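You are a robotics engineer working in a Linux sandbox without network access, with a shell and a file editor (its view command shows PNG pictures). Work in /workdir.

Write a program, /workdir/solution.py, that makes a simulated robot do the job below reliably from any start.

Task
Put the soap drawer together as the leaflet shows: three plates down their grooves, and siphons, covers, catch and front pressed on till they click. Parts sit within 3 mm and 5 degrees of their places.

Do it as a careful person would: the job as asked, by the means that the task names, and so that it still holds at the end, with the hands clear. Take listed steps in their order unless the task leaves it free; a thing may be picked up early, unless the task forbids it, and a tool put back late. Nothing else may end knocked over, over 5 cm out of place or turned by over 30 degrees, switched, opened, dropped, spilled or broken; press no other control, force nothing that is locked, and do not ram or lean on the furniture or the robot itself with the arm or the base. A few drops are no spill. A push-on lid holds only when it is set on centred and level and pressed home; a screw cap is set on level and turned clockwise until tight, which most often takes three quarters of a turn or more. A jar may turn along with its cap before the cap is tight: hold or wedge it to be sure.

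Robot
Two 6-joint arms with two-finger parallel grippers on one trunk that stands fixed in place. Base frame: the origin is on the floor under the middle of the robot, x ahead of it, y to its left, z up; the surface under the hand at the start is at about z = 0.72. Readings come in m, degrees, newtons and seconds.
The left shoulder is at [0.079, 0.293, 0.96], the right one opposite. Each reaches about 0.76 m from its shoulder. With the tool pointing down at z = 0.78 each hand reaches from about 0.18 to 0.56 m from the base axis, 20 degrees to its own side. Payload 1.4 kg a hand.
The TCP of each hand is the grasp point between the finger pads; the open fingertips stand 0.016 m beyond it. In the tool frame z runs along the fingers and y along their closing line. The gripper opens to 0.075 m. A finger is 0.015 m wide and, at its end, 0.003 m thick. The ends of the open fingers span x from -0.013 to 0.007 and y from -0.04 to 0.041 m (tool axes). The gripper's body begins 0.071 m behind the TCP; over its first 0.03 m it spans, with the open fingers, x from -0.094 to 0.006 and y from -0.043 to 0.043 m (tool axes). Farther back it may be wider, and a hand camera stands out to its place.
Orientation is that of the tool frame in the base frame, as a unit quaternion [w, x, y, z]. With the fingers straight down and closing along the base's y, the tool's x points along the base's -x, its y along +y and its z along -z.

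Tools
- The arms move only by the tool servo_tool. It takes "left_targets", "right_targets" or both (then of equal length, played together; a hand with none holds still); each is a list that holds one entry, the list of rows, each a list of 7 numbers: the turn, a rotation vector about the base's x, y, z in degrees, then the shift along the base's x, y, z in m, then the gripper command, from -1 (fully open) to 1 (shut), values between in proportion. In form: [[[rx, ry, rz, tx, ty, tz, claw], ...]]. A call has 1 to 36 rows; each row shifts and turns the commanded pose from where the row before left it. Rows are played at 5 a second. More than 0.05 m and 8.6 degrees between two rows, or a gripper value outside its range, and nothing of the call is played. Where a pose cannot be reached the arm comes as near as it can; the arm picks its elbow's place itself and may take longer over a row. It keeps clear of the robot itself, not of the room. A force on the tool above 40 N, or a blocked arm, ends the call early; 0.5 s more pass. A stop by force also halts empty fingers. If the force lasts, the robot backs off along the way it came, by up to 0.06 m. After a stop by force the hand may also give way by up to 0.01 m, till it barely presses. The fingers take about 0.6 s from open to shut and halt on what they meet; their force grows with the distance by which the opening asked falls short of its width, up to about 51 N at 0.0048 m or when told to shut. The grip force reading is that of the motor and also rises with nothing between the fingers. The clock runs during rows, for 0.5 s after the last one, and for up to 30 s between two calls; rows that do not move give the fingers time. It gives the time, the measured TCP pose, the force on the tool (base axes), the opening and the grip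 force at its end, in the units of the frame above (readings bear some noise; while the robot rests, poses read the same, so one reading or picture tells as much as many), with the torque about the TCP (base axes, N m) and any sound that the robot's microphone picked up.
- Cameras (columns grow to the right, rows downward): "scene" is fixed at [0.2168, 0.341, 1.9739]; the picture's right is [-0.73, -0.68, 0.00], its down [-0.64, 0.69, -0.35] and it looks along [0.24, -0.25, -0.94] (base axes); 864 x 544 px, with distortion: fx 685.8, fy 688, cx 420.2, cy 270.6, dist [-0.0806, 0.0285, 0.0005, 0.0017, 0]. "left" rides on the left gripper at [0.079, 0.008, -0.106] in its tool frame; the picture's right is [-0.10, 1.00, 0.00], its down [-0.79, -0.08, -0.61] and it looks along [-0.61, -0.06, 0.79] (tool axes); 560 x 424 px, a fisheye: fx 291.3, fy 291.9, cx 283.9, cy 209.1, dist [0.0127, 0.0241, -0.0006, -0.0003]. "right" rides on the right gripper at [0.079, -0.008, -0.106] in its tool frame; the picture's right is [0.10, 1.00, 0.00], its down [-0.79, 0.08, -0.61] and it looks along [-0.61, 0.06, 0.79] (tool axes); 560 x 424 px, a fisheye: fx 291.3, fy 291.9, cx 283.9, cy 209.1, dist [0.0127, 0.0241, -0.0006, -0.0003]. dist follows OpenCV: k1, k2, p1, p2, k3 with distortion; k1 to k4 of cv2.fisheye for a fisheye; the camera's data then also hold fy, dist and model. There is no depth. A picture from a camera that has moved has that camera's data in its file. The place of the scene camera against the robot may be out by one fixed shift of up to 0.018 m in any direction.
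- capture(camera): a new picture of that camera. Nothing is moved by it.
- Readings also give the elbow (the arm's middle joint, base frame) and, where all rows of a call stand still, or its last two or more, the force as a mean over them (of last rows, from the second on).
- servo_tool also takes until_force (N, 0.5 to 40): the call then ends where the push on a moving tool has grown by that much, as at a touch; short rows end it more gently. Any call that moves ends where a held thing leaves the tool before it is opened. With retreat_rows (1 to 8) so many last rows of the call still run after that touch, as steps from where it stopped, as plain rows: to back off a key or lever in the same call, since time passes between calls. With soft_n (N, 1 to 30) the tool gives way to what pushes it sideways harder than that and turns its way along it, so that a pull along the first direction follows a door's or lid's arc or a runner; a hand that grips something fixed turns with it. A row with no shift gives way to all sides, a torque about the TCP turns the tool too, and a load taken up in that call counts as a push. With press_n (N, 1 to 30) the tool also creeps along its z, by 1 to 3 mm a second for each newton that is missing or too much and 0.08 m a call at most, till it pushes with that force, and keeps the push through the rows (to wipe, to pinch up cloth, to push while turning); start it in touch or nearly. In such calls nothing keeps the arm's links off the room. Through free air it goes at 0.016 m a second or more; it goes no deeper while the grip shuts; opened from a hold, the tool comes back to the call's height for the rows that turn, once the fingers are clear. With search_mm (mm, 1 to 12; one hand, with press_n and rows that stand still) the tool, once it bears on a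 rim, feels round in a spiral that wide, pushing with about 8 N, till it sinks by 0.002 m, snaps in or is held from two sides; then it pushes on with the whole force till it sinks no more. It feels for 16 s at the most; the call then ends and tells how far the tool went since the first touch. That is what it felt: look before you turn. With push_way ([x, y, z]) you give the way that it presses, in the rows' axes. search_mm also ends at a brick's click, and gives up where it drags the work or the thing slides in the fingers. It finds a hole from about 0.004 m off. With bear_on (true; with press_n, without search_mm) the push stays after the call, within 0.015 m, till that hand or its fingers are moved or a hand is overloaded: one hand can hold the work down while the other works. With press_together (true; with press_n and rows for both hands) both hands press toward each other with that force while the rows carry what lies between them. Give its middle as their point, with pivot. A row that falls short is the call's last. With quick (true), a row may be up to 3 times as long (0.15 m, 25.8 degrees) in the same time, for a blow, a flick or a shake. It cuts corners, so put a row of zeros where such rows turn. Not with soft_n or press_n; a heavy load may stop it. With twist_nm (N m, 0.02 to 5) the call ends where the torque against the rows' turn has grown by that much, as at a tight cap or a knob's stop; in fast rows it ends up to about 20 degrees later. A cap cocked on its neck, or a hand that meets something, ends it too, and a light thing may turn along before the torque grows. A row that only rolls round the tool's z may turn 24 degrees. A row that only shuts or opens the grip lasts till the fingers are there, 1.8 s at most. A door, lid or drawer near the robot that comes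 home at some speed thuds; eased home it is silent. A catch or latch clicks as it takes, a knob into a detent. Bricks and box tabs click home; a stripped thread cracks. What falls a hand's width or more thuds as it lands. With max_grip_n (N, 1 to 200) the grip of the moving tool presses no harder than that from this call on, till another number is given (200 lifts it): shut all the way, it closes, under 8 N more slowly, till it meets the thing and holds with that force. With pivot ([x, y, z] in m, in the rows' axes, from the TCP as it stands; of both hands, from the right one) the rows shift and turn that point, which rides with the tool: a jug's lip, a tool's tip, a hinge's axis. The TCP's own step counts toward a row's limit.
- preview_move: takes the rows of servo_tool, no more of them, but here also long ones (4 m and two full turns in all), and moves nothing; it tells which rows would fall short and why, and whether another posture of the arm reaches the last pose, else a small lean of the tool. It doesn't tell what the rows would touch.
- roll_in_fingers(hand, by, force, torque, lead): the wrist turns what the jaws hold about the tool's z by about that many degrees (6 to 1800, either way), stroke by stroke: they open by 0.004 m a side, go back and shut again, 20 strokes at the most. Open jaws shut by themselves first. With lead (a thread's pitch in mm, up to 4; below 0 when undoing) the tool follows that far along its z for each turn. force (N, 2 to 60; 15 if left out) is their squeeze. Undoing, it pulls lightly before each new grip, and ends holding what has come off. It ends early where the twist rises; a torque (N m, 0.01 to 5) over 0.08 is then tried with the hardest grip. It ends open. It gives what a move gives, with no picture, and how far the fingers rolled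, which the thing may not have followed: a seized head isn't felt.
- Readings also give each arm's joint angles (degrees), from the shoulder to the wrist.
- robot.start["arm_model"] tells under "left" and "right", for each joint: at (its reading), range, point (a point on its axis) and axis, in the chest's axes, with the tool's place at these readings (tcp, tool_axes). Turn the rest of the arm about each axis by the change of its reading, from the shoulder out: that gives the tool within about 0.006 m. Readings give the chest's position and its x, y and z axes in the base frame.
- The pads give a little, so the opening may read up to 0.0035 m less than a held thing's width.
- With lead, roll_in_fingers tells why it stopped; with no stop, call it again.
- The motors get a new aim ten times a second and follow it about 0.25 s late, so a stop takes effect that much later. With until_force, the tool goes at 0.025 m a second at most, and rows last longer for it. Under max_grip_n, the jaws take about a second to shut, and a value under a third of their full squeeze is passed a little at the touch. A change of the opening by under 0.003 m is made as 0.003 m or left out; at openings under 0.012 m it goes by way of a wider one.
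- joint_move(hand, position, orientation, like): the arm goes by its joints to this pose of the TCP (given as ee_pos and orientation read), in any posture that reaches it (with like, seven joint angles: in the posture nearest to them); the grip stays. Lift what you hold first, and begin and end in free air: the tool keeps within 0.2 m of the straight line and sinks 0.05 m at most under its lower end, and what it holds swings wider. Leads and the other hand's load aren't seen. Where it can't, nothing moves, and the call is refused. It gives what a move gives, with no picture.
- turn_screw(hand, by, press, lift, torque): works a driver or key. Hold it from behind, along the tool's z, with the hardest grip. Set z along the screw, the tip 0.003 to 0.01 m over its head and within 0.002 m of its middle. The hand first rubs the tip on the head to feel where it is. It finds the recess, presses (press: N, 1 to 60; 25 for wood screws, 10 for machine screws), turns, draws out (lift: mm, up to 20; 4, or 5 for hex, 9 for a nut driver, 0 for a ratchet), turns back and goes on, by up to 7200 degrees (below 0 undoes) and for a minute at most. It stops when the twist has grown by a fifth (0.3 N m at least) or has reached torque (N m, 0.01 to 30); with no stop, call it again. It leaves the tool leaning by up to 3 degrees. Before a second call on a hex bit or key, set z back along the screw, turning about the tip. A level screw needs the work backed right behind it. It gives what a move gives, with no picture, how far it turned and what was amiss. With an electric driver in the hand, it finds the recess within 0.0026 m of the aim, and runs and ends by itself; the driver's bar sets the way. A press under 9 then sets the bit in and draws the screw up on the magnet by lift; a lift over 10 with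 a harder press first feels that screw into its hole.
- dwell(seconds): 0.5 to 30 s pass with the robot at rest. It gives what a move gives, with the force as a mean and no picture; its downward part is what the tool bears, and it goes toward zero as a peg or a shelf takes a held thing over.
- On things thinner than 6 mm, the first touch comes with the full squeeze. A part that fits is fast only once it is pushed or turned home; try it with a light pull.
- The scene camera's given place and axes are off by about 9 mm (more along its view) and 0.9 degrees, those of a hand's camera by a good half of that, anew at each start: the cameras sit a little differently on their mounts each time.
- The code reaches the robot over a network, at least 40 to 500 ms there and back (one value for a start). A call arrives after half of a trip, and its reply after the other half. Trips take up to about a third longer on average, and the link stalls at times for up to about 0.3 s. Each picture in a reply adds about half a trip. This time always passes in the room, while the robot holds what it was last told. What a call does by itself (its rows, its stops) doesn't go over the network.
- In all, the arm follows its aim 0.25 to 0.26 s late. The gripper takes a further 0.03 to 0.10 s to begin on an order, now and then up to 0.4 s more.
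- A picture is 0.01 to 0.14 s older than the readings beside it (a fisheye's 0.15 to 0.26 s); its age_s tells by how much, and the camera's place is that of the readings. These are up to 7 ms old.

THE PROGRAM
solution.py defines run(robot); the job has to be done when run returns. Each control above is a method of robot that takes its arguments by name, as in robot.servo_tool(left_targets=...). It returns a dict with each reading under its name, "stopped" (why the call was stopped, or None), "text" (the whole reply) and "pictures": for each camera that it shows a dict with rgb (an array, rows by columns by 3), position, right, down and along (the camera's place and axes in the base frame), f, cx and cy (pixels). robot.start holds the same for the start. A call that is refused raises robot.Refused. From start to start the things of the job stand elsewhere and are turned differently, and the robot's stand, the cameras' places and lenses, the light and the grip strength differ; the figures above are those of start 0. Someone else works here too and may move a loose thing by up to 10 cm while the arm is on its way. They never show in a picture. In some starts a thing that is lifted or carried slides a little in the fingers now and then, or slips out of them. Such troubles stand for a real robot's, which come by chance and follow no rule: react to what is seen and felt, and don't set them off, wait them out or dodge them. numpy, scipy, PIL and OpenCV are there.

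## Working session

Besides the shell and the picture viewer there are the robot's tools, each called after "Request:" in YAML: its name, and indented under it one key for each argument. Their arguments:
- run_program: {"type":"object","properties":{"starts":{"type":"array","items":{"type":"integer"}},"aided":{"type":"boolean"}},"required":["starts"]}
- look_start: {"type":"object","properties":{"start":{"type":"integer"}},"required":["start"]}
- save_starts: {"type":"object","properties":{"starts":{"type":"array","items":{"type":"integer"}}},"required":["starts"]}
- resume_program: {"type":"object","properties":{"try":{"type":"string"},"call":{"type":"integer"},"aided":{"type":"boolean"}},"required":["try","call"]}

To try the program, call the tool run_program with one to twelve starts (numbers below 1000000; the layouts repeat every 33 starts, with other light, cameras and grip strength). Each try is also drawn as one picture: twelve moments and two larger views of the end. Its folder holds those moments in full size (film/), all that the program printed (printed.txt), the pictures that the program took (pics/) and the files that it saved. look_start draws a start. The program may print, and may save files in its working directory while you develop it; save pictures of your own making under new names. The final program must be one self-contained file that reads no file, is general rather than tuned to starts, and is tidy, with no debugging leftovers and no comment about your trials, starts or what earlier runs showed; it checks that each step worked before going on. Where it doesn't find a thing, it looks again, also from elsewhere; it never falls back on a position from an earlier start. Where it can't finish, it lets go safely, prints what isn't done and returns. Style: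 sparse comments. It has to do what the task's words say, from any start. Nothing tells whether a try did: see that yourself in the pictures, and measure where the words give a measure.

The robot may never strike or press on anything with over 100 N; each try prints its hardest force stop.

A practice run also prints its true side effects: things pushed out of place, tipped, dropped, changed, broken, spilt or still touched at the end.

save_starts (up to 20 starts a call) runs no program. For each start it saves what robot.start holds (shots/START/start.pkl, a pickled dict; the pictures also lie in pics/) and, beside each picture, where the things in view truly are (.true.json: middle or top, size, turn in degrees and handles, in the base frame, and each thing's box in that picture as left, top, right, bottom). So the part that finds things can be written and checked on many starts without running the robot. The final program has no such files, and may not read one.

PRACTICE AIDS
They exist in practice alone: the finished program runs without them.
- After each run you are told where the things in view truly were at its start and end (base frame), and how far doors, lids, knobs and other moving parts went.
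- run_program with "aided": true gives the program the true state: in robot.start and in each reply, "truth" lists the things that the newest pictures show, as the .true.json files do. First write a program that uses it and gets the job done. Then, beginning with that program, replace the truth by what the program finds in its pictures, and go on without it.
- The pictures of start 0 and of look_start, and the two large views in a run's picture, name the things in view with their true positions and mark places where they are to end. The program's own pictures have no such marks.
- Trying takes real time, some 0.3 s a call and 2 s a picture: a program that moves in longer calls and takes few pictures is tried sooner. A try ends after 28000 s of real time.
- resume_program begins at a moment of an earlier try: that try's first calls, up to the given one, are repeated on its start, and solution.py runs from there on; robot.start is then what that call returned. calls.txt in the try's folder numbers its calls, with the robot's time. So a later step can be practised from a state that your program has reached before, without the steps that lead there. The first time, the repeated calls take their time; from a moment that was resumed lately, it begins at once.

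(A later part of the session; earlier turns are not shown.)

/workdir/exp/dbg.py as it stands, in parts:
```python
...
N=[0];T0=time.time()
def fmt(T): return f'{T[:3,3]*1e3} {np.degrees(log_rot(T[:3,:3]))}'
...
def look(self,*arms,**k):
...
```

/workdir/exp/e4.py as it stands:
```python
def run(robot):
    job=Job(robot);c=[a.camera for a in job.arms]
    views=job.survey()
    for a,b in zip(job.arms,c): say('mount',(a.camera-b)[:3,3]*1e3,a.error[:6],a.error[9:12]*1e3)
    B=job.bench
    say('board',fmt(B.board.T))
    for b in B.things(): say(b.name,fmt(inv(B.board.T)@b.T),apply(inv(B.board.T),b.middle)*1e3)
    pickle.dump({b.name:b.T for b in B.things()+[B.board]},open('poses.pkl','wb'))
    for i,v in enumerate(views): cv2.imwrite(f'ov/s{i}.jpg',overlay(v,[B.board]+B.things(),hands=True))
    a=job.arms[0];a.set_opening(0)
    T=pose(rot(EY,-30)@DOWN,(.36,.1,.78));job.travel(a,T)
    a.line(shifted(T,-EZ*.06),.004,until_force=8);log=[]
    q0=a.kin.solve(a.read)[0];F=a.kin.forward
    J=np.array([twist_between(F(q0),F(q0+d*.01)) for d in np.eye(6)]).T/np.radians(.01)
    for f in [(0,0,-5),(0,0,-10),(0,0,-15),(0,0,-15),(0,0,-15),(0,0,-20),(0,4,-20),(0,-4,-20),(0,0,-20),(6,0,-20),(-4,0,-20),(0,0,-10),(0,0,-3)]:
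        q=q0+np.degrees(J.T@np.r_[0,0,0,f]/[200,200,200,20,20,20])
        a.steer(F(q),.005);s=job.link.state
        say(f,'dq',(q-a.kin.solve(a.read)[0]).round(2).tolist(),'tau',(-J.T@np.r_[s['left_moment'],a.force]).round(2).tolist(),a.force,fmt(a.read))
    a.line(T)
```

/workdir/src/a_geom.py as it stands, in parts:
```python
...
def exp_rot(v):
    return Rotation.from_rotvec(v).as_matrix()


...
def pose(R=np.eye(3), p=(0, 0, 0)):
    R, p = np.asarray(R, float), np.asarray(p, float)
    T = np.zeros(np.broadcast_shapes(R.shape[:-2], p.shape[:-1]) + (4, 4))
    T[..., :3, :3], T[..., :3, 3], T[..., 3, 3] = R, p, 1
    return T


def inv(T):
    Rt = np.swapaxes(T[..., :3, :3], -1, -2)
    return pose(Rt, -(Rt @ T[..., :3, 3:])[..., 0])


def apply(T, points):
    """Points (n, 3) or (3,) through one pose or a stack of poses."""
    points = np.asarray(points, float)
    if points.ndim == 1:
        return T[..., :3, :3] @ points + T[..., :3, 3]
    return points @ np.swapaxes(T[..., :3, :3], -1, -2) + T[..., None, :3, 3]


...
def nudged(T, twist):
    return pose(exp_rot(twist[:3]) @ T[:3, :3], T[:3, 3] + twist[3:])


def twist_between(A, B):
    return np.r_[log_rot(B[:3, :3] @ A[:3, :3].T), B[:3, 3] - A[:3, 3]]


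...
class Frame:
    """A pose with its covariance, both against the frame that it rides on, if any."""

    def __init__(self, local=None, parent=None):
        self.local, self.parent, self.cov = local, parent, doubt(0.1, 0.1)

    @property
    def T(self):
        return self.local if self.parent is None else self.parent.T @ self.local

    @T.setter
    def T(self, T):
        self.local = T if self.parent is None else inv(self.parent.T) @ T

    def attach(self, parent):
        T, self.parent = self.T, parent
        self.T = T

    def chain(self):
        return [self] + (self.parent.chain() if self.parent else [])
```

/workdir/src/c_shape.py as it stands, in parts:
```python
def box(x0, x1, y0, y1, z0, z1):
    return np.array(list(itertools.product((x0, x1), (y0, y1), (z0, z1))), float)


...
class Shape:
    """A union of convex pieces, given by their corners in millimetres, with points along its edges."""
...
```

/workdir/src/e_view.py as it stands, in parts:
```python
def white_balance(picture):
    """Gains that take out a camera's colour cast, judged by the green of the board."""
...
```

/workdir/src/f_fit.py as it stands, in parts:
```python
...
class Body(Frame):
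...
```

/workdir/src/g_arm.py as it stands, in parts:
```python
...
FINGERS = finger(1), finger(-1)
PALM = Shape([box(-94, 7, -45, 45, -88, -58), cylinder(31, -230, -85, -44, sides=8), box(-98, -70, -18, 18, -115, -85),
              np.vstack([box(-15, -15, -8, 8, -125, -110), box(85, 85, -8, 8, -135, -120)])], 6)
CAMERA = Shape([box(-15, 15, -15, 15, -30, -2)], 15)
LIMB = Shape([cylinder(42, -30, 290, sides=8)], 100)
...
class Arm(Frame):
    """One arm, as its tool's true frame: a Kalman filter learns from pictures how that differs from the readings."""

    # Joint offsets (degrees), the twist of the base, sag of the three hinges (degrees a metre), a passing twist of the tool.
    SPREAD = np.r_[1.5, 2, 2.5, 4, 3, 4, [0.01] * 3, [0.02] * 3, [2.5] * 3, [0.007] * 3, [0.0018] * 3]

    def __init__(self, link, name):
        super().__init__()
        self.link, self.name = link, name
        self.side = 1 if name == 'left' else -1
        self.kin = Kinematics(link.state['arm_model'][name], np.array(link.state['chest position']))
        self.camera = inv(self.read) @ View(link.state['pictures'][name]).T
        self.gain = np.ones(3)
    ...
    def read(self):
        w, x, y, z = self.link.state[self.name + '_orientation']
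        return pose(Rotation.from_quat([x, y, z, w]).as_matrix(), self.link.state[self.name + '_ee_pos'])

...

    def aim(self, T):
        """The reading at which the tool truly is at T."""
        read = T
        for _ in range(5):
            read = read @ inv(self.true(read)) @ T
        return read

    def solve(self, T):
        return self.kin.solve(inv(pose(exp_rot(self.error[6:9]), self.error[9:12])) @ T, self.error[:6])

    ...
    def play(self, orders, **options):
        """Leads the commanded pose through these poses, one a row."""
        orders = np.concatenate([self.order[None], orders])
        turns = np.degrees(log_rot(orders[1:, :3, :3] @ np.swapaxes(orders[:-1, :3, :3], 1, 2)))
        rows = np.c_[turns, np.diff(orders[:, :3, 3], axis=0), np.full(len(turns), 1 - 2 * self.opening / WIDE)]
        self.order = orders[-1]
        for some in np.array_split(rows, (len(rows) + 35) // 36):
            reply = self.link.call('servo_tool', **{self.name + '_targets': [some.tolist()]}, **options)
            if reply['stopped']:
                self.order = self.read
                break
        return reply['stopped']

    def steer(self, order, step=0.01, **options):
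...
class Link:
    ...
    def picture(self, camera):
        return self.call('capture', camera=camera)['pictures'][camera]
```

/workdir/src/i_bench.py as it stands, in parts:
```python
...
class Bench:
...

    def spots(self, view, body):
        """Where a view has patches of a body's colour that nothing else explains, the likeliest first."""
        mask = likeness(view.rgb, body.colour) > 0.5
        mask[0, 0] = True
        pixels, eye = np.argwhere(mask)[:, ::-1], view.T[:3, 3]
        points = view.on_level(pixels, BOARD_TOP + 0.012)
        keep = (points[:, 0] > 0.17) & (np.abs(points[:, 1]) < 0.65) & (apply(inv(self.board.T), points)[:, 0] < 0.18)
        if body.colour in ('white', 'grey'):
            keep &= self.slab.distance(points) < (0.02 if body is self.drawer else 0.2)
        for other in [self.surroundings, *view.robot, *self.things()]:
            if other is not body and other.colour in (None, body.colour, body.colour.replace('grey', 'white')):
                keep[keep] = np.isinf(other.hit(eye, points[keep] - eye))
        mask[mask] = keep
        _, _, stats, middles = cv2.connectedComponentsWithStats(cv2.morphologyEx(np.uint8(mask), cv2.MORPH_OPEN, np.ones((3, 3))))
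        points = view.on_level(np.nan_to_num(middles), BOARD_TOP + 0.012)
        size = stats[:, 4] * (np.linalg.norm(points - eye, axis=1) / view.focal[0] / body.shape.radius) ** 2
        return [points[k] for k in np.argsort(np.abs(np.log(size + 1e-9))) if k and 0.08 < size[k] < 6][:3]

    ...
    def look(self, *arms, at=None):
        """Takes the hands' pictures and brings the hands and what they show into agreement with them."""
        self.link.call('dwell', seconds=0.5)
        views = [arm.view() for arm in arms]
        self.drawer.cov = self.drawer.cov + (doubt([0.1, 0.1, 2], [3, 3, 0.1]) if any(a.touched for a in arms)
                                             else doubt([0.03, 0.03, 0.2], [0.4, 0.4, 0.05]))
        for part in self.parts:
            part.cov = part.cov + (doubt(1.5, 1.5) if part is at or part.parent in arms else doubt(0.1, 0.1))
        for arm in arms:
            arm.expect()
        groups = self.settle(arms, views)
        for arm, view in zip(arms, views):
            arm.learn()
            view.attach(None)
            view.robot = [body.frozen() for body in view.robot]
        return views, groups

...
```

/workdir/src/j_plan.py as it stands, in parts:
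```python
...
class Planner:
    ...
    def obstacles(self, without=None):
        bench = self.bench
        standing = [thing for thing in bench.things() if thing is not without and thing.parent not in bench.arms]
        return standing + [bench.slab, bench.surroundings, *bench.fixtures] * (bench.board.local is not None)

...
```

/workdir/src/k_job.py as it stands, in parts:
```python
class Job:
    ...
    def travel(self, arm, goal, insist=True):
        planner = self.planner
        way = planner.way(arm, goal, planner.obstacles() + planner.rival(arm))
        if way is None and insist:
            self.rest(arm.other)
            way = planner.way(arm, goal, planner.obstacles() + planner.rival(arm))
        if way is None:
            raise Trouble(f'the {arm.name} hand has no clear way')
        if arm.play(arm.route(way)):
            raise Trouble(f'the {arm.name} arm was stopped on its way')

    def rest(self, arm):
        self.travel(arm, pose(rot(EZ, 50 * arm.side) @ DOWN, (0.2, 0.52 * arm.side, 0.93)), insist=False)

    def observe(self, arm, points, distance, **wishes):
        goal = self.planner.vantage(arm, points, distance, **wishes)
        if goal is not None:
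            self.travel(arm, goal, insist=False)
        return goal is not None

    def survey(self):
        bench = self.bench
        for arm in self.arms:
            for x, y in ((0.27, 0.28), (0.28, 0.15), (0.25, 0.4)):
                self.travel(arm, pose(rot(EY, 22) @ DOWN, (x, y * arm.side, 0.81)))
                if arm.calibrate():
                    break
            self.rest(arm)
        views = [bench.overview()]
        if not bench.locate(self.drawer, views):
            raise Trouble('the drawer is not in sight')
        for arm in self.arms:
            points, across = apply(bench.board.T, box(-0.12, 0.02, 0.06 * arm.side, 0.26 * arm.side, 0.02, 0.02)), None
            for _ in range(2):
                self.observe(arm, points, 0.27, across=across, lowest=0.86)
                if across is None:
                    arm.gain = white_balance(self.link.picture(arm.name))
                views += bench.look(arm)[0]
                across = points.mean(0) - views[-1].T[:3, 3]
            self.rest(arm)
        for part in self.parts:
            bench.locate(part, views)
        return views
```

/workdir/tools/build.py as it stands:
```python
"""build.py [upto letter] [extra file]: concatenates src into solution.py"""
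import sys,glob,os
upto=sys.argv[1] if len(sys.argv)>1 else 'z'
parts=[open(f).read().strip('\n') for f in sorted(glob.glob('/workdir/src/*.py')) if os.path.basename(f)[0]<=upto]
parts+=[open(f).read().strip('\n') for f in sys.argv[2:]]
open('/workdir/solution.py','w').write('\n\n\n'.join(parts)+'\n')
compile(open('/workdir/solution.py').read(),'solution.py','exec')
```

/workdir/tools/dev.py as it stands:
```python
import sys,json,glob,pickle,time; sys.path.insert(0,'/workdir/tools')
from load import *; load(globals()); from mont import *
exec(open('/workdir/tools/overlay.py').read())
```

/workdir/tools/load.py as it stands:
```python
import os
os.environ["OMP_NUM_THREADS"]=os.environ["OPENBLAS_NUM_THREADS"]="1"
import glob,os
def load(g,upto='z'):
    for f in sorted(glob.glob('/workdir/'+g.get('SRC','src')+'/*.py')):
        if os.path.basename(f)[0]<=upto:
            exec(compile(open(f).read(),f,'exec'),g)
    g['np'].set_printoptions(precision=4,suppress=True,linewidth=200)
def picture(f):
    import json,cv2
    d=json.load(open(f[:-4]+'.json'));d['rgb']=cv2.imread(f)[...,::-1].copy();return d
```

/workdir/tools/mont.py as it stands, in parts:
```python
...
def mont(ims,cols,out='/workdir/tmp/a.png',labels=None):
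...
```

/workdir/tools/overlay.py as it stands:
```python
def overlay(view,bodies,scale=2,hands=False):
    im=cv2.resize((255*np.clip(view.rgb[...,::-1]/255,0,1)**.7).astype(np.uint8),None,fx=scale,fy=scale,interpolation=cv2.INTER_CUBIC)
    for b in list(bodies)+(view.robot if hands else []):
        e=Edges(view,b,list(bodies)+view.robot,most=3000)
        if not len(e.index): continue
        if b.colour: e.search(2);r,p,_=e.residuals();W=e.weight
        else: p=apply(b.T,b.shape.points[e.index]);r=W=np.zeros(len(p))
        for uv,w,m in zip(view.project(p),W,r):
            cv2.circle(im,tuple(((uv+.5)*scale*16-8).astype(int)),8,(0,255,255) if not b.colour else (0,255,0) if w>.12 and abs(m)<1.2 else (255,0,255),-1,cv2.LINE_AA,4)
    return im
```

View /workdir/tmp/a.png

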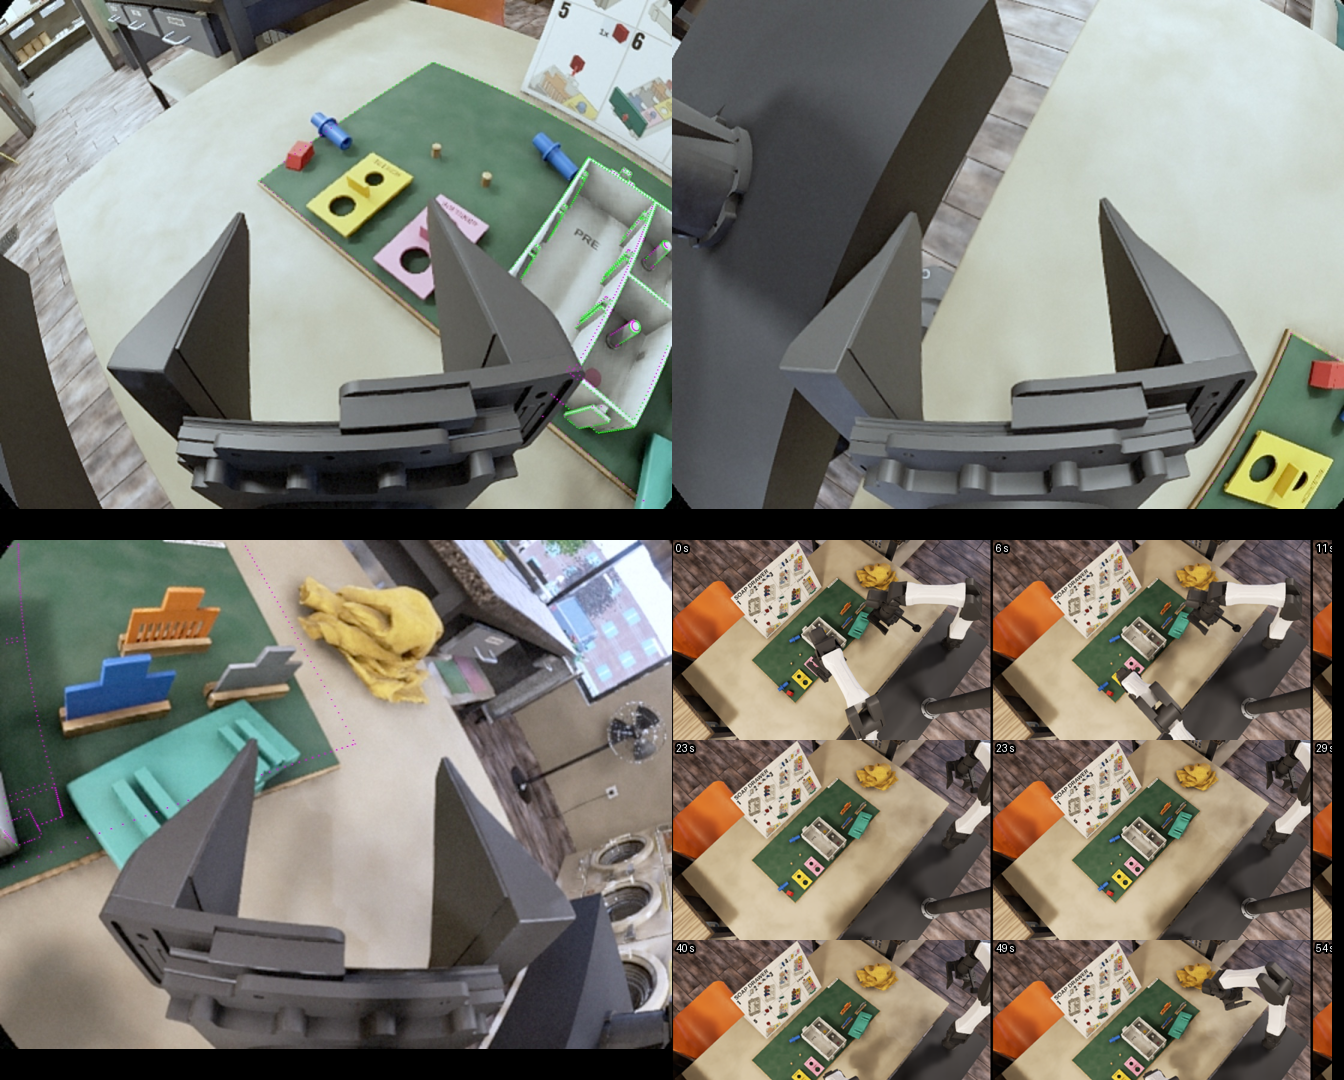

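```bash
cd /workdir && cat > tools/ed.py <<'E'
import glob
def sub(letter,old,new,count=1):
    p=glob.glob(f'/workdir/src/{letter}_*.py')[0] if len(letter)==1 else letter
    s=open(p).read();assert s.count(old)>=1,(p,old);assert count!=1 or s.count(old)==1,('many',p,old)
    open(p,'w').write(s.replace(old,new))
def between(letter,start,end,new):
    p=glob.glob(f'/workdir/src/{letter}_*.py')[0] if len(letter)==1 else letter
    s=open(p).read();a=s.index(start);b=s.index(end,a+1) if end else len(s)
    open(p,'w').write(s[:a]+new+s[b:])
E
python3 - <<'E'
import sys;sys.path.insert(0,'tools');from ed import *
sub('g','''            if reply['stopped']:
                self.order = self.read
                break
        return reply['stopped']
''','''            if reply['stopped'] or 'out of reach' in reply['text']:
                self.order = self.read
                return False
        return True
''')
sub('g','"""Leads the commanded pose through these poses, one a row."""','"""Leads the commanded pose through these poses, one a row, and tells whether it got there."""')
sub('g',"LIMB = ","STAND = Shape([box(-200, 115, -420, 420, 700, 1000)], 100)\nLIMB = ")
sub('g',"[0.01] * 3, [0.02] * 3, [2.5]","0.008, 0.008, 0.015, 0.025, 0.025, 0.012, [2.5]")
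sub('g',"    def aim(self, T):",'''    @property
    def base(self):
        return nudged(np.eye(4), self.error[6:12])

    def aim(self, T):''')
sub('g',"inv(pose(exp_rot(self.error[6:9]), self.error[9:12])) @ T","inv(self.base) @ T")
sub('j',"return standing + [bench.slab","return standing + [Body('stand', STAND, None, np.eye(4))] + [bench.slab")
sub('i',"    def spots(self",'''    def recentre(self):
        """Moves what the scene camera has placed to where the arms have found it."""
        move = inv(nudged(np.eye(4), np.mean([arm.error[6:12] for arm in self.arms], 0) * [0, 0, 1, 1, 1, 0]))
        for frame in (self.board, self.drawer, self.scene, *self.arms):
            frame.local = move @ frame.local
        for arm in self.arms:
            arm.error[6:12] = twist_between(np.eye(4), move @ arm.base)

    def spots(self''')
sub('k',"if arm.play(","if not arm.play(")
sub('k',"(0.2, 0.52 * arm.side, 0.93)","(0.22, 0.54 * arm.side, 0.94)")
between('k',"        for arm in self.arms:\n            points, across","        for part in self.parts:",'''        for arm in self.arms:
            self.observe(arm, apply(self.drawer.T, box(-0.1, 0.1, -0.07, 0.07, 0.05, 0.05)), 0.3, lowest=0.86)
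            arm.gain = white_balance(self.link.picture(arm.name))
            bench.look(arm)
        bench.recentre()
        for arm in self.arms:
            points, across = apply(bench.board.T, box(-0.12, 0.02, 0, 0.26 * arm.side, 0.05, 0.05)), None
            for _ in range(2):
                self.observe(arm, points, 0.26, across=across, lowest=0.85)
                views += bench.look(arm)[0]
                across = points.mean(0) - views[-1].T[:3, 3]
''')
sub('exp/e4.py',"a=job.arms[0];a.set","job.rest(job.arms[1]);a=job.arms[0];a.set")
E
python3 tools/build.py z exp/dbg.py exp/e4.py
```

```text
(no output)
```

Request:
run_program:
  starts: [0]
  aided: true

```text
start 0: the program ran to its end; ended at 100 s after 55 calls; force stops 0; side effects: none; picture: runs/007_start0/film.png
truly, at the start (base frame, m): blue liquid gate middle [0.507, -0.1, 0.76], turned -90.0 degrees; grey divider middle [0.507, -0.212, 0.76], turned -90.0 degrees; orange lint comb middle [0.565, -0.155, 0.76], turned -90.0 degrees; blue siphon cap middle [0.65, 0.149, 0.74], turned -106.0 degrees; pink well cover middle [0.477, 0.185, 0.74], turned -90.0 degrees; blue siphon cap middle [0.519, 0.361, 0.74], turned -96.0 degrees; yellow well cover middle [0.477, 0.273, 0.74], turned -90.0 degrees; red stop catch middle [0.472, 0.362, 0.735], turned -72.0 degrees; teal drawer front middle [0.449, -0.136, 0.739], turned 103.0 degrees; white soap drawer middle [0.542, 0.05, 0.753], turned -90.0 degrees; green work board middle [0.58, 0.05, 0.731], turned -90.0 degrees; yellow t-shirt middle [0.566, -0.432, 0.752], its own corners (two of the hem, then the upper outer ends) [[0.57, -0.511, 0.721], [0.562, -0.439, 0.721], [0.664, -0.383, 0.721], [0.489, -0.487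, 0.721]], the middle of its top edge [0.588, -0.348, 0.725], 20% lying open
truly, at the end (base frame, m): blue liquid gate middle [0.507, -0.1, 0.76], turned -90.0 degrees; grey divider middle [0.507, -0.212, 0.76], turned -90.0 degrees; orange lint comb middle [0.565, -0.155, 0.76], turned -90.0 degrees; blue siphon cap middle [0.65, 0.149, 0.74], turned -106.0 degrees; pink well cover middle [0.477, 0.185, 0.74], turned -90.0 degrees; blue siphon cap middle [0.519, 0.361, 0.74], turned -96.0 degrees; yellow well cover middle [0.477, 0.273, 0.74], turned -90.0 degrees; red stop catch middle [0.472, 0.362, 0.735], turned -72.0 degrees; teal drawer front middle [0.449, -0.136, 0.739], turned 103.0 degrees; white soap drawer middle [0.542, 0.05, 0.753], turned -90.0 degrees; green work board middle [0.58, 0.05, 0.731], turned -90.0 degrees; yellow t-shirt middle [0.566, -0.432, 0.752], its own corners (two of the hem, then the upper outer ends) [[0.57, -0.511, 0.721], [0.562, -0.439, 0.721], [0.664, -0.383, 0.721], [0.489, -0.487, 0.721]], the middle of its top edge [0.588, -0.348, 0.725], 20% lying open
6 283.1   1.5] [-57.7  59.4  68.4] [-59.2 310.5   8. ]
[37|71] red catch [-92.8 316.8   8.6] [ 16.1 -89.8  13.7] [-107.5  311.8    8.4]
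[37|71] teal front [-161.6 -191.7   24. ] [-137.3  -14.8 -103. ] [-130.4 -184.7   12.1]
[41|86] servo_tool ["stopped in row 13 (left hand): the force on the tool changed by as much as was asked; the commanded pose now lies on the row's line, as far along as the tool got"]
[42|87] (0, 0, -5) dq [-0.02, 0.3, 0.6, 0.39, -0.24, 0.02] tau [-0.16, 2.73, 0.88, 0.13, -0.1, 0.03] [-2.2  0.9  9.7] [356.6 108.4 734.1] [  1.6 151.7  -2. ]
[43|88] (0, 0, -10) dq [0.03, 0.68, 0.61, 1.8, -0.36, 0.15] tau [-0.19, 5.56, 2.35, 0.59, -0.34, 0.04] [-2.8  1.1 18.6] [356.  108.8 733.1] [  1.7 151.7  -2.2]
[44|89] (0, 0, -15) dq [-0.23, 1.03, 0.74, 2.96, -1.21, 0.12] tau [-0.48, 7.43, 3.25, 0.86, -0.3, 0.05] [-3.8  0.9 24.6] [355.4 109.4 732.3] [  1.9 151.5  -1.6]
[45|89] (0, 0, -15) dq [-0.19, 1.02, 0.77, 2.96, -1.19, 0.15] tau [-0.9, 7.22, 2.7, 0.59, -0.11, 0.01] [-5.7  0.6 24.8] [355.6 109.5 732.3] [  1.9 151.5  -1.6]
[46|90] (0, 0, -15) dq [-0.19, 1.02, 0.77, 2.96, -1.19, 0.15] tau [-0.91, 7.56, 3.05, 0.77, -0.13, -0.04] [-5.4  0.3 25.4] [355.6 109.5 732.3] [  1.9 151.5  -1.6]
[47|91] (0, 0, -20) dq [-0.16, 0.95, 0.84, 3.93, -1.24, 0.02] tau [-0.75, 8.27, 3.58, 0.98, -0.23, -0.12] [-5.   0.3 27.3] [352.3 111.3 728.4] [  1.9 152.2  -1.3]
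[48|91] (0, 4, -20) dq [-0.12, 1.08, 1.07, 4.91, 0.6, -0.26] tau [-1.83, 9.25, 4.43, 1.38, 0.27, -0.19] [-6.  -2.4 29.5] [350.6 114.7 727.3] [  1.9 152.9  -0.8]
[49|93] (0, -4, -20) dq [-0.03, 0.91, 0.82, 2.22, -2.69, 0.43] tau [0.15, 8.32, 3.1, 0.64, -0.64, 0.11] [-4.6  3.4 28.7] [353.1 108.5 729.8] [  2.  152.1  -1.7]
[50|94] (0, 0, -20) dq [-0.07, 1.13, 0.72, 4.07, -1.18, 0.12] tau [-1.34, 8.68, 4.07, 1.18, 0.01, -0.08] [-5.1 -1.3 28.1] [352.8 111.5 729.2] [  1.9 152.1  -1.4]
[51|95] (6, 0, -20) dq [-0.35, 1.0, 0.68, 0.33, 0.18, 0.0] tau [-1.22, 7.46, 1.65, -0.08, 0.08, 0.06] [-9.3  2.  28.1] [356.  110.2 731.7] [  1.6 151.7  -1.4]
[52|97] (-4, 0, -20) dq [-0.19, 0.94, 1.35, 5.23, -2.51, 0.04] tau [-0.21, 9.9, 4.85, 1.5, -0.54, 0.02] [-3.1  1.3 31.5] [348.8 112.8 726.6] [  2.4 152.9  -0.3]
[53|98] (0, 0, -10) dq [-0.14, 0.58, 0.71, 1.69, -0.78, 0.06] tau [-0.75, 6.32, 2.39, 0.49, -0.09, 0.05] [-4.7  0.6 21.8] [356.1 108.9 732.9] [  1.7 151.6  -1.7]
[54|99] (0, 0, -3) dq [-0.18, 0.15, 0.28, 0.4, -0.46, 0.09] tau [-0.06, 3.32, 1.46, 0.38, -0.18, 0.02] [-1.4  0.7 11. ] [356.7 108.3 734.2] [  1.7 151.4  -1.9]
```

```bash
cd /workdir && head -22 runs/007_start0/printed.txt; cat > tools/mj.py <<'E'
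import sys;sys.path.insert(0,'/workdir/tools');from mont import *
cols=int(sys.argv[1]);w=min(1120,1600//cols);fs=sys.argv[2:]
ims=[cv2.imread(f) for f in fs]
mont([cv2.resize(i,None,fx=w/i.shape[1],fy=w/i.shape[1],interpolation=cv2.INTER_AREA) for i in ims],cols,labels=[f.split('/')[-1] for f in fs])
E
python3 tools/mj.py 2 runs/007_start0/ov/s[0134].jpg
```

```text
[21|35] look left moved [  7.8 -34.5   3.1] [ 2.2 -1.1  1.1] boar:0.70/135 draw:0.90/452  0.3s
[25|45] look right moved [  8.7 -35.    0.7] [-1.3 -0.6  0.7] boar:0.66/197 draw:0.92/389  0.3s
[28|50] look left moved [-1.3 -2.6  0.6] [-0.1  0.1 -0.1] boar:0.48/164 draw:0.90/442  0.1s
[31|53] look left moved [ 0.1 -0.8  0.2] [-0.   0.   0.1] boar:0.63/148 draw:0.93/271  0.1s
[34|57] look right moved [0.3 0.2 0.6] [-0.   0.  -0.2] boar:0.63/200 draw:0.89/404  0.1s
[37|63] look right moved [ 7.8 -1.5  1. ] [0.  1.2 0.3] boar:0.70/130 draw:0.91/607  0.1s
[37|71] mount [-5.6  1.3  0.9] [ 0.1  0.5 -0.9  0.   2.4  0.5] [-4.9 -5.8  1.1]
[37|71] mount [-3.3 -2.5  3.1] [ 0.7  0.5  0.4 -0.5  1.1 -0.3] [ 6.8 -9.1  6.9]
[37|71] board [581.   48.6 728. ] [0.  0.  0.9]
[37|71] drawer [-44.1   0.2  -0. ] [-0.1  0.2 -0.1] [-37.5   0.2  25. ]
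[37|71] orange lint comb [ -13.6 -203.     5. ] [-0.9 -6.5  0.9] [ -17.2 -202.5   36.8]
[37|71] blue liquid gate [ -70.4 -149.5    0.9] [-0.1 -2.6 -0.3] [ -71.8 -149.4   32.8]
[37|71] back siphon [62.7 72.5  9.4] [-59.7  59.8  50.9] [69.5 99.5 13.8]
[37|71] front siphon [-61.6 283.1   1.5] [-57.7  59.4  68.4] [-59.2 310.5   8. ]
[37|71] red catch [-92.8 316.8   8.6] [ 16.1 -89.8  13.7] [-107.5  311.8    8.4]
[37|71] teal front [-161.6 -191.7   24. ] [-137.3  -14.8 -103. ] [-130.4 -184.7   12.1]
[41|86] servo_tool ["stopped in row 13 (left hand): the force on the tool changed by as much as was asked; the commanded pose now lies on the row's line, as far along as the tool got"]
[42|87] (0, 0, -5) dq [-0.02, 0.3, 0.6, 0.39, -0.24, 0.02] tau [-0.16, 2.73, 0.88, 0.13, -0.1, 0.03] [-2.2  0.9  9.7] [356.6 108.4 734.1] [  1.6 151.7  -2. ]
[43|88] (0, 0, -10) dq [0.03, 0.68, 0.61, 1.8, -0.36, 0.15] tau [-0.19, 5.56, 2.35, 0.59, -0.34, 0.04] [-2.8  1.1 18.6] [356.  108.8 733.1] [  1.7 151.7  -2.2]
[44|89] (0, 0, -15) dq [-0.23, 1.03, 0.74, 2.96, -1.21, 0.12] tau [-0.48, 7.43, 3.25, 0.86, -0.3, 0.05] [-3.8  0.9 24.6] [355.4 109.4 732.3] [  1.9 151.5  -1.6]
[45|89] (0, 0, -15) dq [-0.19, 1.02, 0.77, 2.96, -1.19, 0.15] tau [-0.9, 7.22, 2.7, 0.59, -0.11, 0.01] [-5.7  0.6 24.8] [355.6 109.5 732.3] [  1.9 151.5  -1.6]
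[46|90] (0, 0, -15) dq [-0.19, 1.02, 0.77, 2.96, -1.19, 0.15] tau [-0.91, 7.56, 3.05, 0.77, -0.13, -0.04] [-5.4  0.3 25.4] [355.6 109.5 732.3] [  1.9 151.5  -1.6]
```

View /workdir/tmp/a.png

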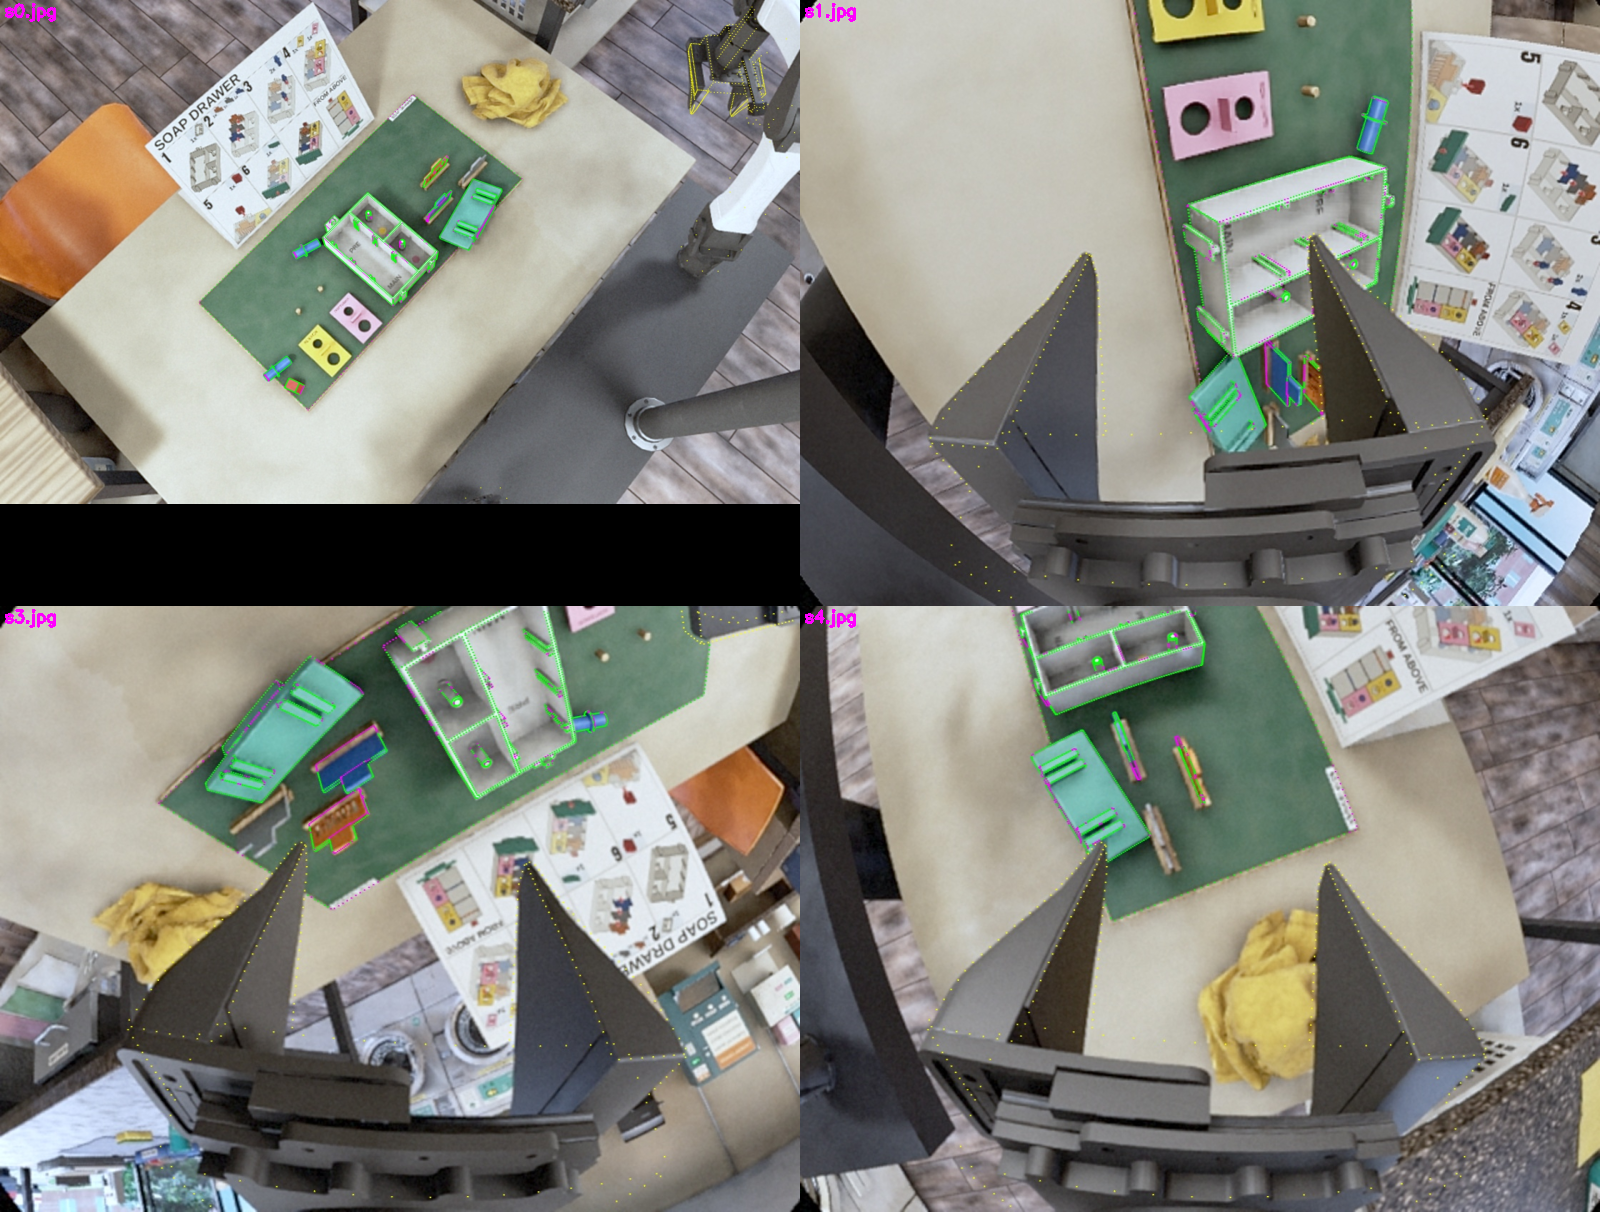

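```bash
cd /workdir
cat > exp/e4.py <<'E'
def run(robot):
    job=Job(robot);c=[a.camera for a in job.arms]
    job.parts=[]
    views=job.survey()
    for a,b in zip(job.arms,c): say('mount',(a.camera-b)[:3,3]*1e3,a.error[:6],a.error[9:12]*1e3)
    B=job.bench
    say('board',fmt(B.board.T),fmt(inv(B.board.T)@B.drawer.T))
    S=[*FINGERS,PALM,CAMERA,LIMB]
    pickle.dump(dict(board=B.board.T,drawer=B.drawer.T,start=robot.start,views=[{**v.__dict__,'rgb':v.rgb.astype(np.float16),'robot':[(S.index(b.shape),b.T) for b in v.robot]} for v in views]),open('survey.pkl','wb'))
E
cat >> exp/dbg.py <<'E'
LOG=open('log.txt','w')
def say(*a): print(f'[{N[0]}|{time.time()-T0:.0f}]',*a,file=LOG,flush=True)
E
python3 tools/build.py z exp/dbg.py exp/e4.py
```

```text
(no output)
```

Request:
run_program:
  starts: [0,9,10,12,24,17]

```text
start 0: the program ran to its end; ended at 60 s after 37 calls; force stops 0; side effects: none; picture: runs/008_start0/film.png
truly, at the start (base frame, m): blue liquid gate middle [0.507, -0.1, 0.76], turned -90.0 degrees; grey divider middle [0.507, -0.212, 0.76], turned -90.0 degrees; orange lint comb middle [0.565, -0.155, 0.76], turned -90.0 degrees; blue siphon cap middle [0.65, 0.149, 0.74], turned -106.0 degrees; pink well cover middle [0.477, 0.185, 0.74], turned -90.0 degrees; blue siphon cap middle [0.519, 0.361, 0.74], turned -96.0 degrees; yellow well cover middle [0.477, 0.273, 0.74], turned -90.0 degrees; red stop catch middle [0.472, 0.362, 0.735], turned -72.0 degrees; teal drawer front middle [0.449, -0.136, 0.739], turned 103.0 degrees; white soap drawer middle [0.542, 0.05, 0.753], turned -90.0 degrees; green work board middle [0.58, 0.05, 0.731], turned -90.0 degrees; yellow t-shirt middle [0.566, -0.432, 0.752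], its own corners (two of the hem, then the upper outer ends) [[0.57, -0.511, 0.721], [0.562, -0.439, 0.721], [0.664, -0.383, 0.721], [0.489, -0.487, 0.721]], the middle of its top edge [0.588, -0.348, 0.725], 20% lying open
truly, at the end (base frame, m): blue liquid gate middle [0.507, -0.1, 0.76], turned -90.0 degrees; grey divider middle [0.507, -0.212, 0.76], turned -90.0 degrees; orange lint comb middle [0.565, -0.155, 0.76], turned -90.0 degrees; blue siphon cap middle [0.65, 0.149, 0.74], turned -106.0 degrees; pink well cover middle [0.477, 0.185, 0.74], turned -90.0 degrees; blue siphon cap middle [0.519, 0.361, 0.74], turned -96.0 degrees; yellow well cover middle [0.477, 0.273, 0.74], turned -90.0 degrees; red stop catch middle [0.472, 0.362, 0.735], turned -72.0 degrees; teal drawer front middle [0.449, -0.136, 0.739], turned 103.0 degrees; white soap drawer middle [0.542, 0.05, 0.753], turned -90.0 degrees; green work board middle [0.58, 0.05, 0.731], turned -90.0 degrees; yellow t-shirt middle [0.566, -0.432, 0.752], its own corners (two of the hem, then the upper outer ends) [[0.57, -0.511, 0.721], [0.562, -0.439, 0.721], [0.664, -0.383, 0.721], [0.489, -0.487, 0.721]], the middle of its top edge [0.588, -0.348, 0.725], 20% lying open

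start 9: the program ran to its end; ended at 87 s after 38 calls; force stops 0; side effects: none; picture: runs/008_start9/film.png
truly, at the start (base frame, m): blue liquid gate middle [0.557, -0.2, 0.76], turned -90.0 degrees; grey divider middle [0.557, -0.312, 0.76], turned -90.0 degrees; orange lint comb middle [0.615, -0.255, 0.76], turned -90.0 degrees; blue siphon cap middle [0.69, -0.186, 0.74], turned 150.0 degrees; pink well cover middle [0.527, 0.085, 0.74], turned -90.0 degrees; blue siphon cap middle [0.446, 0.251, 0.732], turned 150.0 degrees; yellow well cover middle [0.527, 0.173, 0.74], turned -90.0 degrees; red stop catch middle [0.517, 0.26, 0.735], turned 101.0 degrees; teal drawer front middle [0.494, -0.255, 0.762], turned -90.0 degrees; yellow t-shirt middle [0.616, -0.532, 0.752], its own corners (two of the hem, then the upper outer ends) [[0.62, -0.611, 0.721], [0.612, -0.539, 0.721], [0.714, -0.483, 0.721], [0.539, -0.587, 0.721]], the middle of its top edge [0.638, -0.448, 0.725], 20% lying open
truly, at the end (base frame, m): blue liquid gate middle [0.557, -0.2, 0.76], turned -90.0 degrees; grey divider middle [0.557, -0.312, 0.76], turned -90.0 degrees; orange lint comb middle [0.615, -0.255, 0.76], turned -90.0 degrees; blue siphon cap middle [0.69, -0.186, 0.74], turned 150.0 degrees; pink well cover middle [0.527, 0.085, 0.74], turned -90.0 degrees; blue siphon cap middle [0.446, 0.251, 0.732], turned 150.0 degrees; yellow well cover middle [0.527, 0.173, 0.74], turned -90.0 degrees; red stop catch middle [0.517, 0.26, 0.735], turned 101.0 degrees; teal drawer front middle [0.494, -0.255, 0.762], turned -90.0 degrees; white soap drawer middle [0.591, -0.05, 0.753], turned -90.0 degrees; green work board middle [0.63, -0.05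, 0.731], turned -90.0 degrees

start 10: the program ran to its end; ended at 77 s after 39 calls; force stops 0; side effects: none; picture: runs/008_start10/film.png
truly, at the start (base frame, m): blue liquid gate middle [0.507, -0.1, 0.76], turned -90.0 degrees; grey divider middle [0.507, -0.212, 0.76], turned -90.0 degrees; orange lint comb middle [0.565, -0.155, 0.76], turned -90.0 degrees; blue siphon cap middle [0.628, 0.262, 0.74], turned 83.0 degrees; pink well cover middle [0.477, 0.185, 0.74], turned -90.0 degrees; blue siphon cap middle [0.384, 0.364, 0.734], turned 46.0 degrees; yellow well cover middle [0.477, 0.273, 0.74], turned -90.0 degrees; red stop catch middle [0.47, 0.342, 0.743], turned -90.0 degrees; teal drawer front middle [0.42, -0.172, 0.737], turned -99.0 degrees; white soap drawer middle [0.542, 0.05, 0.753], turned -90.0 degrees; green work board middle [0.58, 0.05, 0.731], turned -90.0 degrees; yellow t-shirt middle [0.566, -0.432, 0.752], its own corners (two of the hem, then the upper outer ends) [[0.57, -0.511, 0.721], [0.562, -0.439, 0.721], [0.664, -0.383, 0.721], [0.489, -0.487, 0.721]], the middle of its top edge [0.588, -0.348, 0.725], 20% lying open
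truly, at the end (base frame, m): blue liquid gate middle [0.507, -0.1, 0.76], turned -90.0 degrees; grey divider middle [0.507, -0.212, 0.76], turned -90.0 degrees; orange lint comb middle [0.565, -0.155, 0.76], turned -90.0 degrees; blue siphon cap middle [0.628, 0.262, 0.74], turned 83.0 degrees; pink well cover middle [0.477, 0.185, 0.74], turned -90.0 degrees; blue siphon cap middle [0.384, 0.364, 0.734], turned 46.0 degrees; yellow well cover middle [0.477, 0.273, 0.74], turned -90.0 degrees; red stop catch middle [0.47, 0.342, 0.743], turned -90.0 degrees; teal drawer front middle [0.42, -0.172, 0.737], turned -99.0 degrees; white soap drawer middle [0.542, 0.05, 0.753], turned -90.0 degrees; green work board middle [0.58, 0.05, 0.731], turned -90.0 degrees; yellow t-shirt middle [0.566, -0.432, 0.752], its own corners (two of the hem, then the upper outer ends) [[0.57, -0.511, 0.721], [0.562, -0.439, 0.721], [0.664, -0.383, 0.721], [0.489, -0.487, 0.721]], the middle of its top edge [0.588, -0.348, 0.725], 20% lying open

start 12: the program ran to its end; ended at 81 s after 39 calls; force stops 0; side effects: none; picture: runs/008_start12/film.png
truly, at the start (base frame, m): blue liquid gate middle [0.507, -0.1, 0.76], turned -90.0 degrees; grey divider middle [0.507, -0.212, 0.76], turned -90.0 degrees; orange lint comb middle [0.565, -0.155, 0.76], turned -90.0 degrees; blue siphon cap middle [0.66, -0.07, 0.74], turned -164.0 degrees; pink well cover middle [0.477, 0.185, 0.74], turned -90.0 degrees; blue siphon cap middle [0.533, 0.409, 0.732], turned 110.0 degrees; yellow well cover middle [0.477, 0.273, 0.74], turned -90.0 degrees; red stop catch middle [0.451, 0.357, 0.735], turned -148.0 degrees; teal drawer front middle [0.423, -0.144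, 0.739], turned -123.0 degrees; white soap drawer middle [0.542, 0.05, 0.753], turned -90.0 degrees; green work board middle [0.58, 0.05, 0.731], turned -90.0 degrees; yellow t-shirt middle [0.566, -0.432, 0.752], its own corners (two of the hem, then the upper outer ends) [[0.57, -0.511, 0.721], [0.562, -0.439, 0.721], [0.664, -0.383, 0.721], [0.489, -0.487, 0.721]], the middle of its top edge [0.588, -0.348, 0.725], 20% lying open
truly, at the end (base frame, m): blue liquid gate middle [0.507, -0.1, 0.76], turned -90.0 degrees; grey divider middle [0.507, -0.212, 0.76], turned -90.0 degrees; orange lint comb middle [0.565, -0.155, 0.76], turned -90.0 degrees; blue siphon cap middle [0.66, -0.07, 0.74], turned -164.0 degrees; pink well cover middle [0.477, 0.185, 0.74], turned -90.0 degrees; blue siphon cap middle [0.533, 0.409, 0.732], turned 110.0 degrees; yellow well cover middle [0.477, 0.273, 0.74], turned -90.0 degrees; red stop catch middle [0.451, 0.357, 0.735], turned -148.0 degrees; teal drawer front middle [0.423, -0.144, 0.739], turned -123.0 degrees; white soap drawer middle [0.542, 0.05, 0.753], turned -90.0 degrees; green work board middle [0.58, 0.05, 0.731], turned -90.0 degrees

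start 24: the program ran to its end; ended at 80 s after 39 calls; force stops 0; side effects: none; picture: runs/008_start24/film.png
truly, at the start (base frame, m): blue liquid gate middle [0.557, -0.2, 0.76], turned -90.0 degrees; grey divider middle [0.557, -0.312, 0.76], turned -90.0 degrees; orange lint comb middle [0.615, -0.255, 0.76], turned -90.0 degrees; blue siphon cap middle [0.688, 0.16, 0.74], turned 62.0 degrees; pink well cover middle [0.527, 0.085, 0.74], turned -90.0 degrees; blue siphon cap middle [0.438, 0.325, 0.732], turned -37.0 degrees; yellow well cover middle [0.527, 0.173, 0.74], turned -90.0 degrees; red stop catch middle [0.52, 0.242, 0.743], turned -90.0 degrees; teal drawer front middle [0.491, -0.27, 0.742], turned 65.0 degrees; white soap drawer middle [0.591, -0.05, 0.753], turned -90.0 degrees
truly, at the end (base frame, m): blue liquid gate middle [0.557, -0.2, 0.76], turned -90.0 degrees; grey divider middle [0.557, -0.312, 0.76], turned -90.0 degrees; orange lint comb middle [0.615, -0.255, 0.76], turned -90.0 degrees; blue siphon cap middle [0.688, 0.16, 0.74], turned 62.0 degrees; pink well cover middle [0.527, 0.085, 0.74], turned -90.0 degrees; blue siphon cap middle [0.438, 0.325, 0.732], turned -37.0 degrees; yellow well cover middle [0.527, 0.173, 0.74], turned -90.0 degrees; red stop catch middle [0.52, 0.242, 0.743], turned -90.0 degrees; teal drawer front middle [0.491, -0.27, 0.742], turned 65.0 degrees; white soap drawer middle [0.591, -0.05, 0.753], turned -90.0 degrees; green work board middle [0.63, -0.05, 0.731], turned -90.0 degrees; yellow t-shirt middle [0.616, -0.532, 0.752], its own corners (two of the hem, then the upper outer ends) [[0.62, -0.611, 0.721], [0.612, -0.539, 0.721], [0.714, -0.483, 0.721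], [0.539, -0.587, 0.721]], the middle of its top edge [0.638, -0.448, 0.725], 20% lying open

start 17: the program crashed; ended at 58 s after 31 calls; force stops 0; side effects: none; picture: runs/008_start17/film.png
truly, at the start (base frame, m): blue liquid gate middle [0.507, -0.05, 0.76], turned -90.0 degrees; grey divider middle [0.507, -0.162, 0.76], turned -90.0 degrees; orange lint comb middle [0.565, -0.105, 0.76], turned -90.0 degrees; blue siphon cap middle [0.57, 0.24, 0.756], turned -90.0 degrees; pink well cover middle [0.477, 0.235, 0.74], turned -90.0 degrees; blue siphon cap middle [0.354, 0.366, 0.732], turned 16.0 degrees; yellow well cover middle [0.477, 0.323, 0.74], turned -90.0 degrees; red stop catch middle [0.47, 0.392, 0.743], turned -90.0 degrees; teal drawer front middle [0.444, -0.105, 0.762], turned -90.0 degrees; yellow t-shirt middle [0.566, -0.382, 0.752], its own corners (two of the hem, then the upper outer ends) [[0.57, -0.461, 0.721], [0.562, -0.389, 0.721], [0.664, -0.333, 0.721], [0.489, -0.437, 0.721]], the middle of its top edge [0.589, -0.298, 0.725], 20% lying open
truly, at the end (base frame, m): blue liquid gate middle [0.507, -0.05, 0.76], turned -90.0 degrees; grey divider middle [0.507, -0.162, 0.76], turned -90.0 degrees; orange lint comb middle [0.565, -0.105, 0.76], turned -90.0 degrees; blue siphon cap middle [0.57, 0.24, 0.756], turned -90.0 degrees; pink well cover middle [0.477, 0.235, 0.74], turned -90.0 degrees; blue siphon cap middle [0.354, 0.366, 0.732], turned 16.0 degrees; yellow well cover middle [0.477, 0.323, 0.74], turned -90.0 degrees; red stop catch middle [0.47, 0.392, 0.743], turned -90.0 degrees; teal drawer front middle [0.444, -0.105, 0.762], turned -90.0 degrees; white soap drawer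 middle [0.541, 0.1, 0.753], turned -90.0 degrees; green work board middle [0.58, 0.1, 0.731], turned -90.0 degrees; yellow t-shirt middle [0.566, -0.382, 0.752], its own corners (two of the hem, then the upper outer ends) [[0.57, -0.461, 0.721], [0.562, -0.389, 0.721], [0.664, -0.333, 0.721], [0.489, -0.437, 0.721]], the middle of its top edge [0.589, -0.298, 0.725], 20% lying open
Traceback (most recent call last):
  File "solution.py", line 1329, in run
    views=job.survey()
  File "solution.py", line 1268, in survey
    self.observe(arm, points, 0.26, across=across, lowest=0.85)
    ~~~~~~~~~~~~^^^^^^^^^^^^^^^^^^^^^^^^^^^^^^^^^^^^^^^^^^^^^^^
  File "solution.py", line 1246, in observe
    self.travel(arm, goal, insist=False)
    ~~~~~~~~~~~^^^^^^^^^^^^^^^^^^^^^^^^^
  File "solution.py", line 1238, in travel
    raise Trouble(f'the {arm.name} arm was stopped on its way')
<run_path>.Trouble: the left arm was stopped on its way
```

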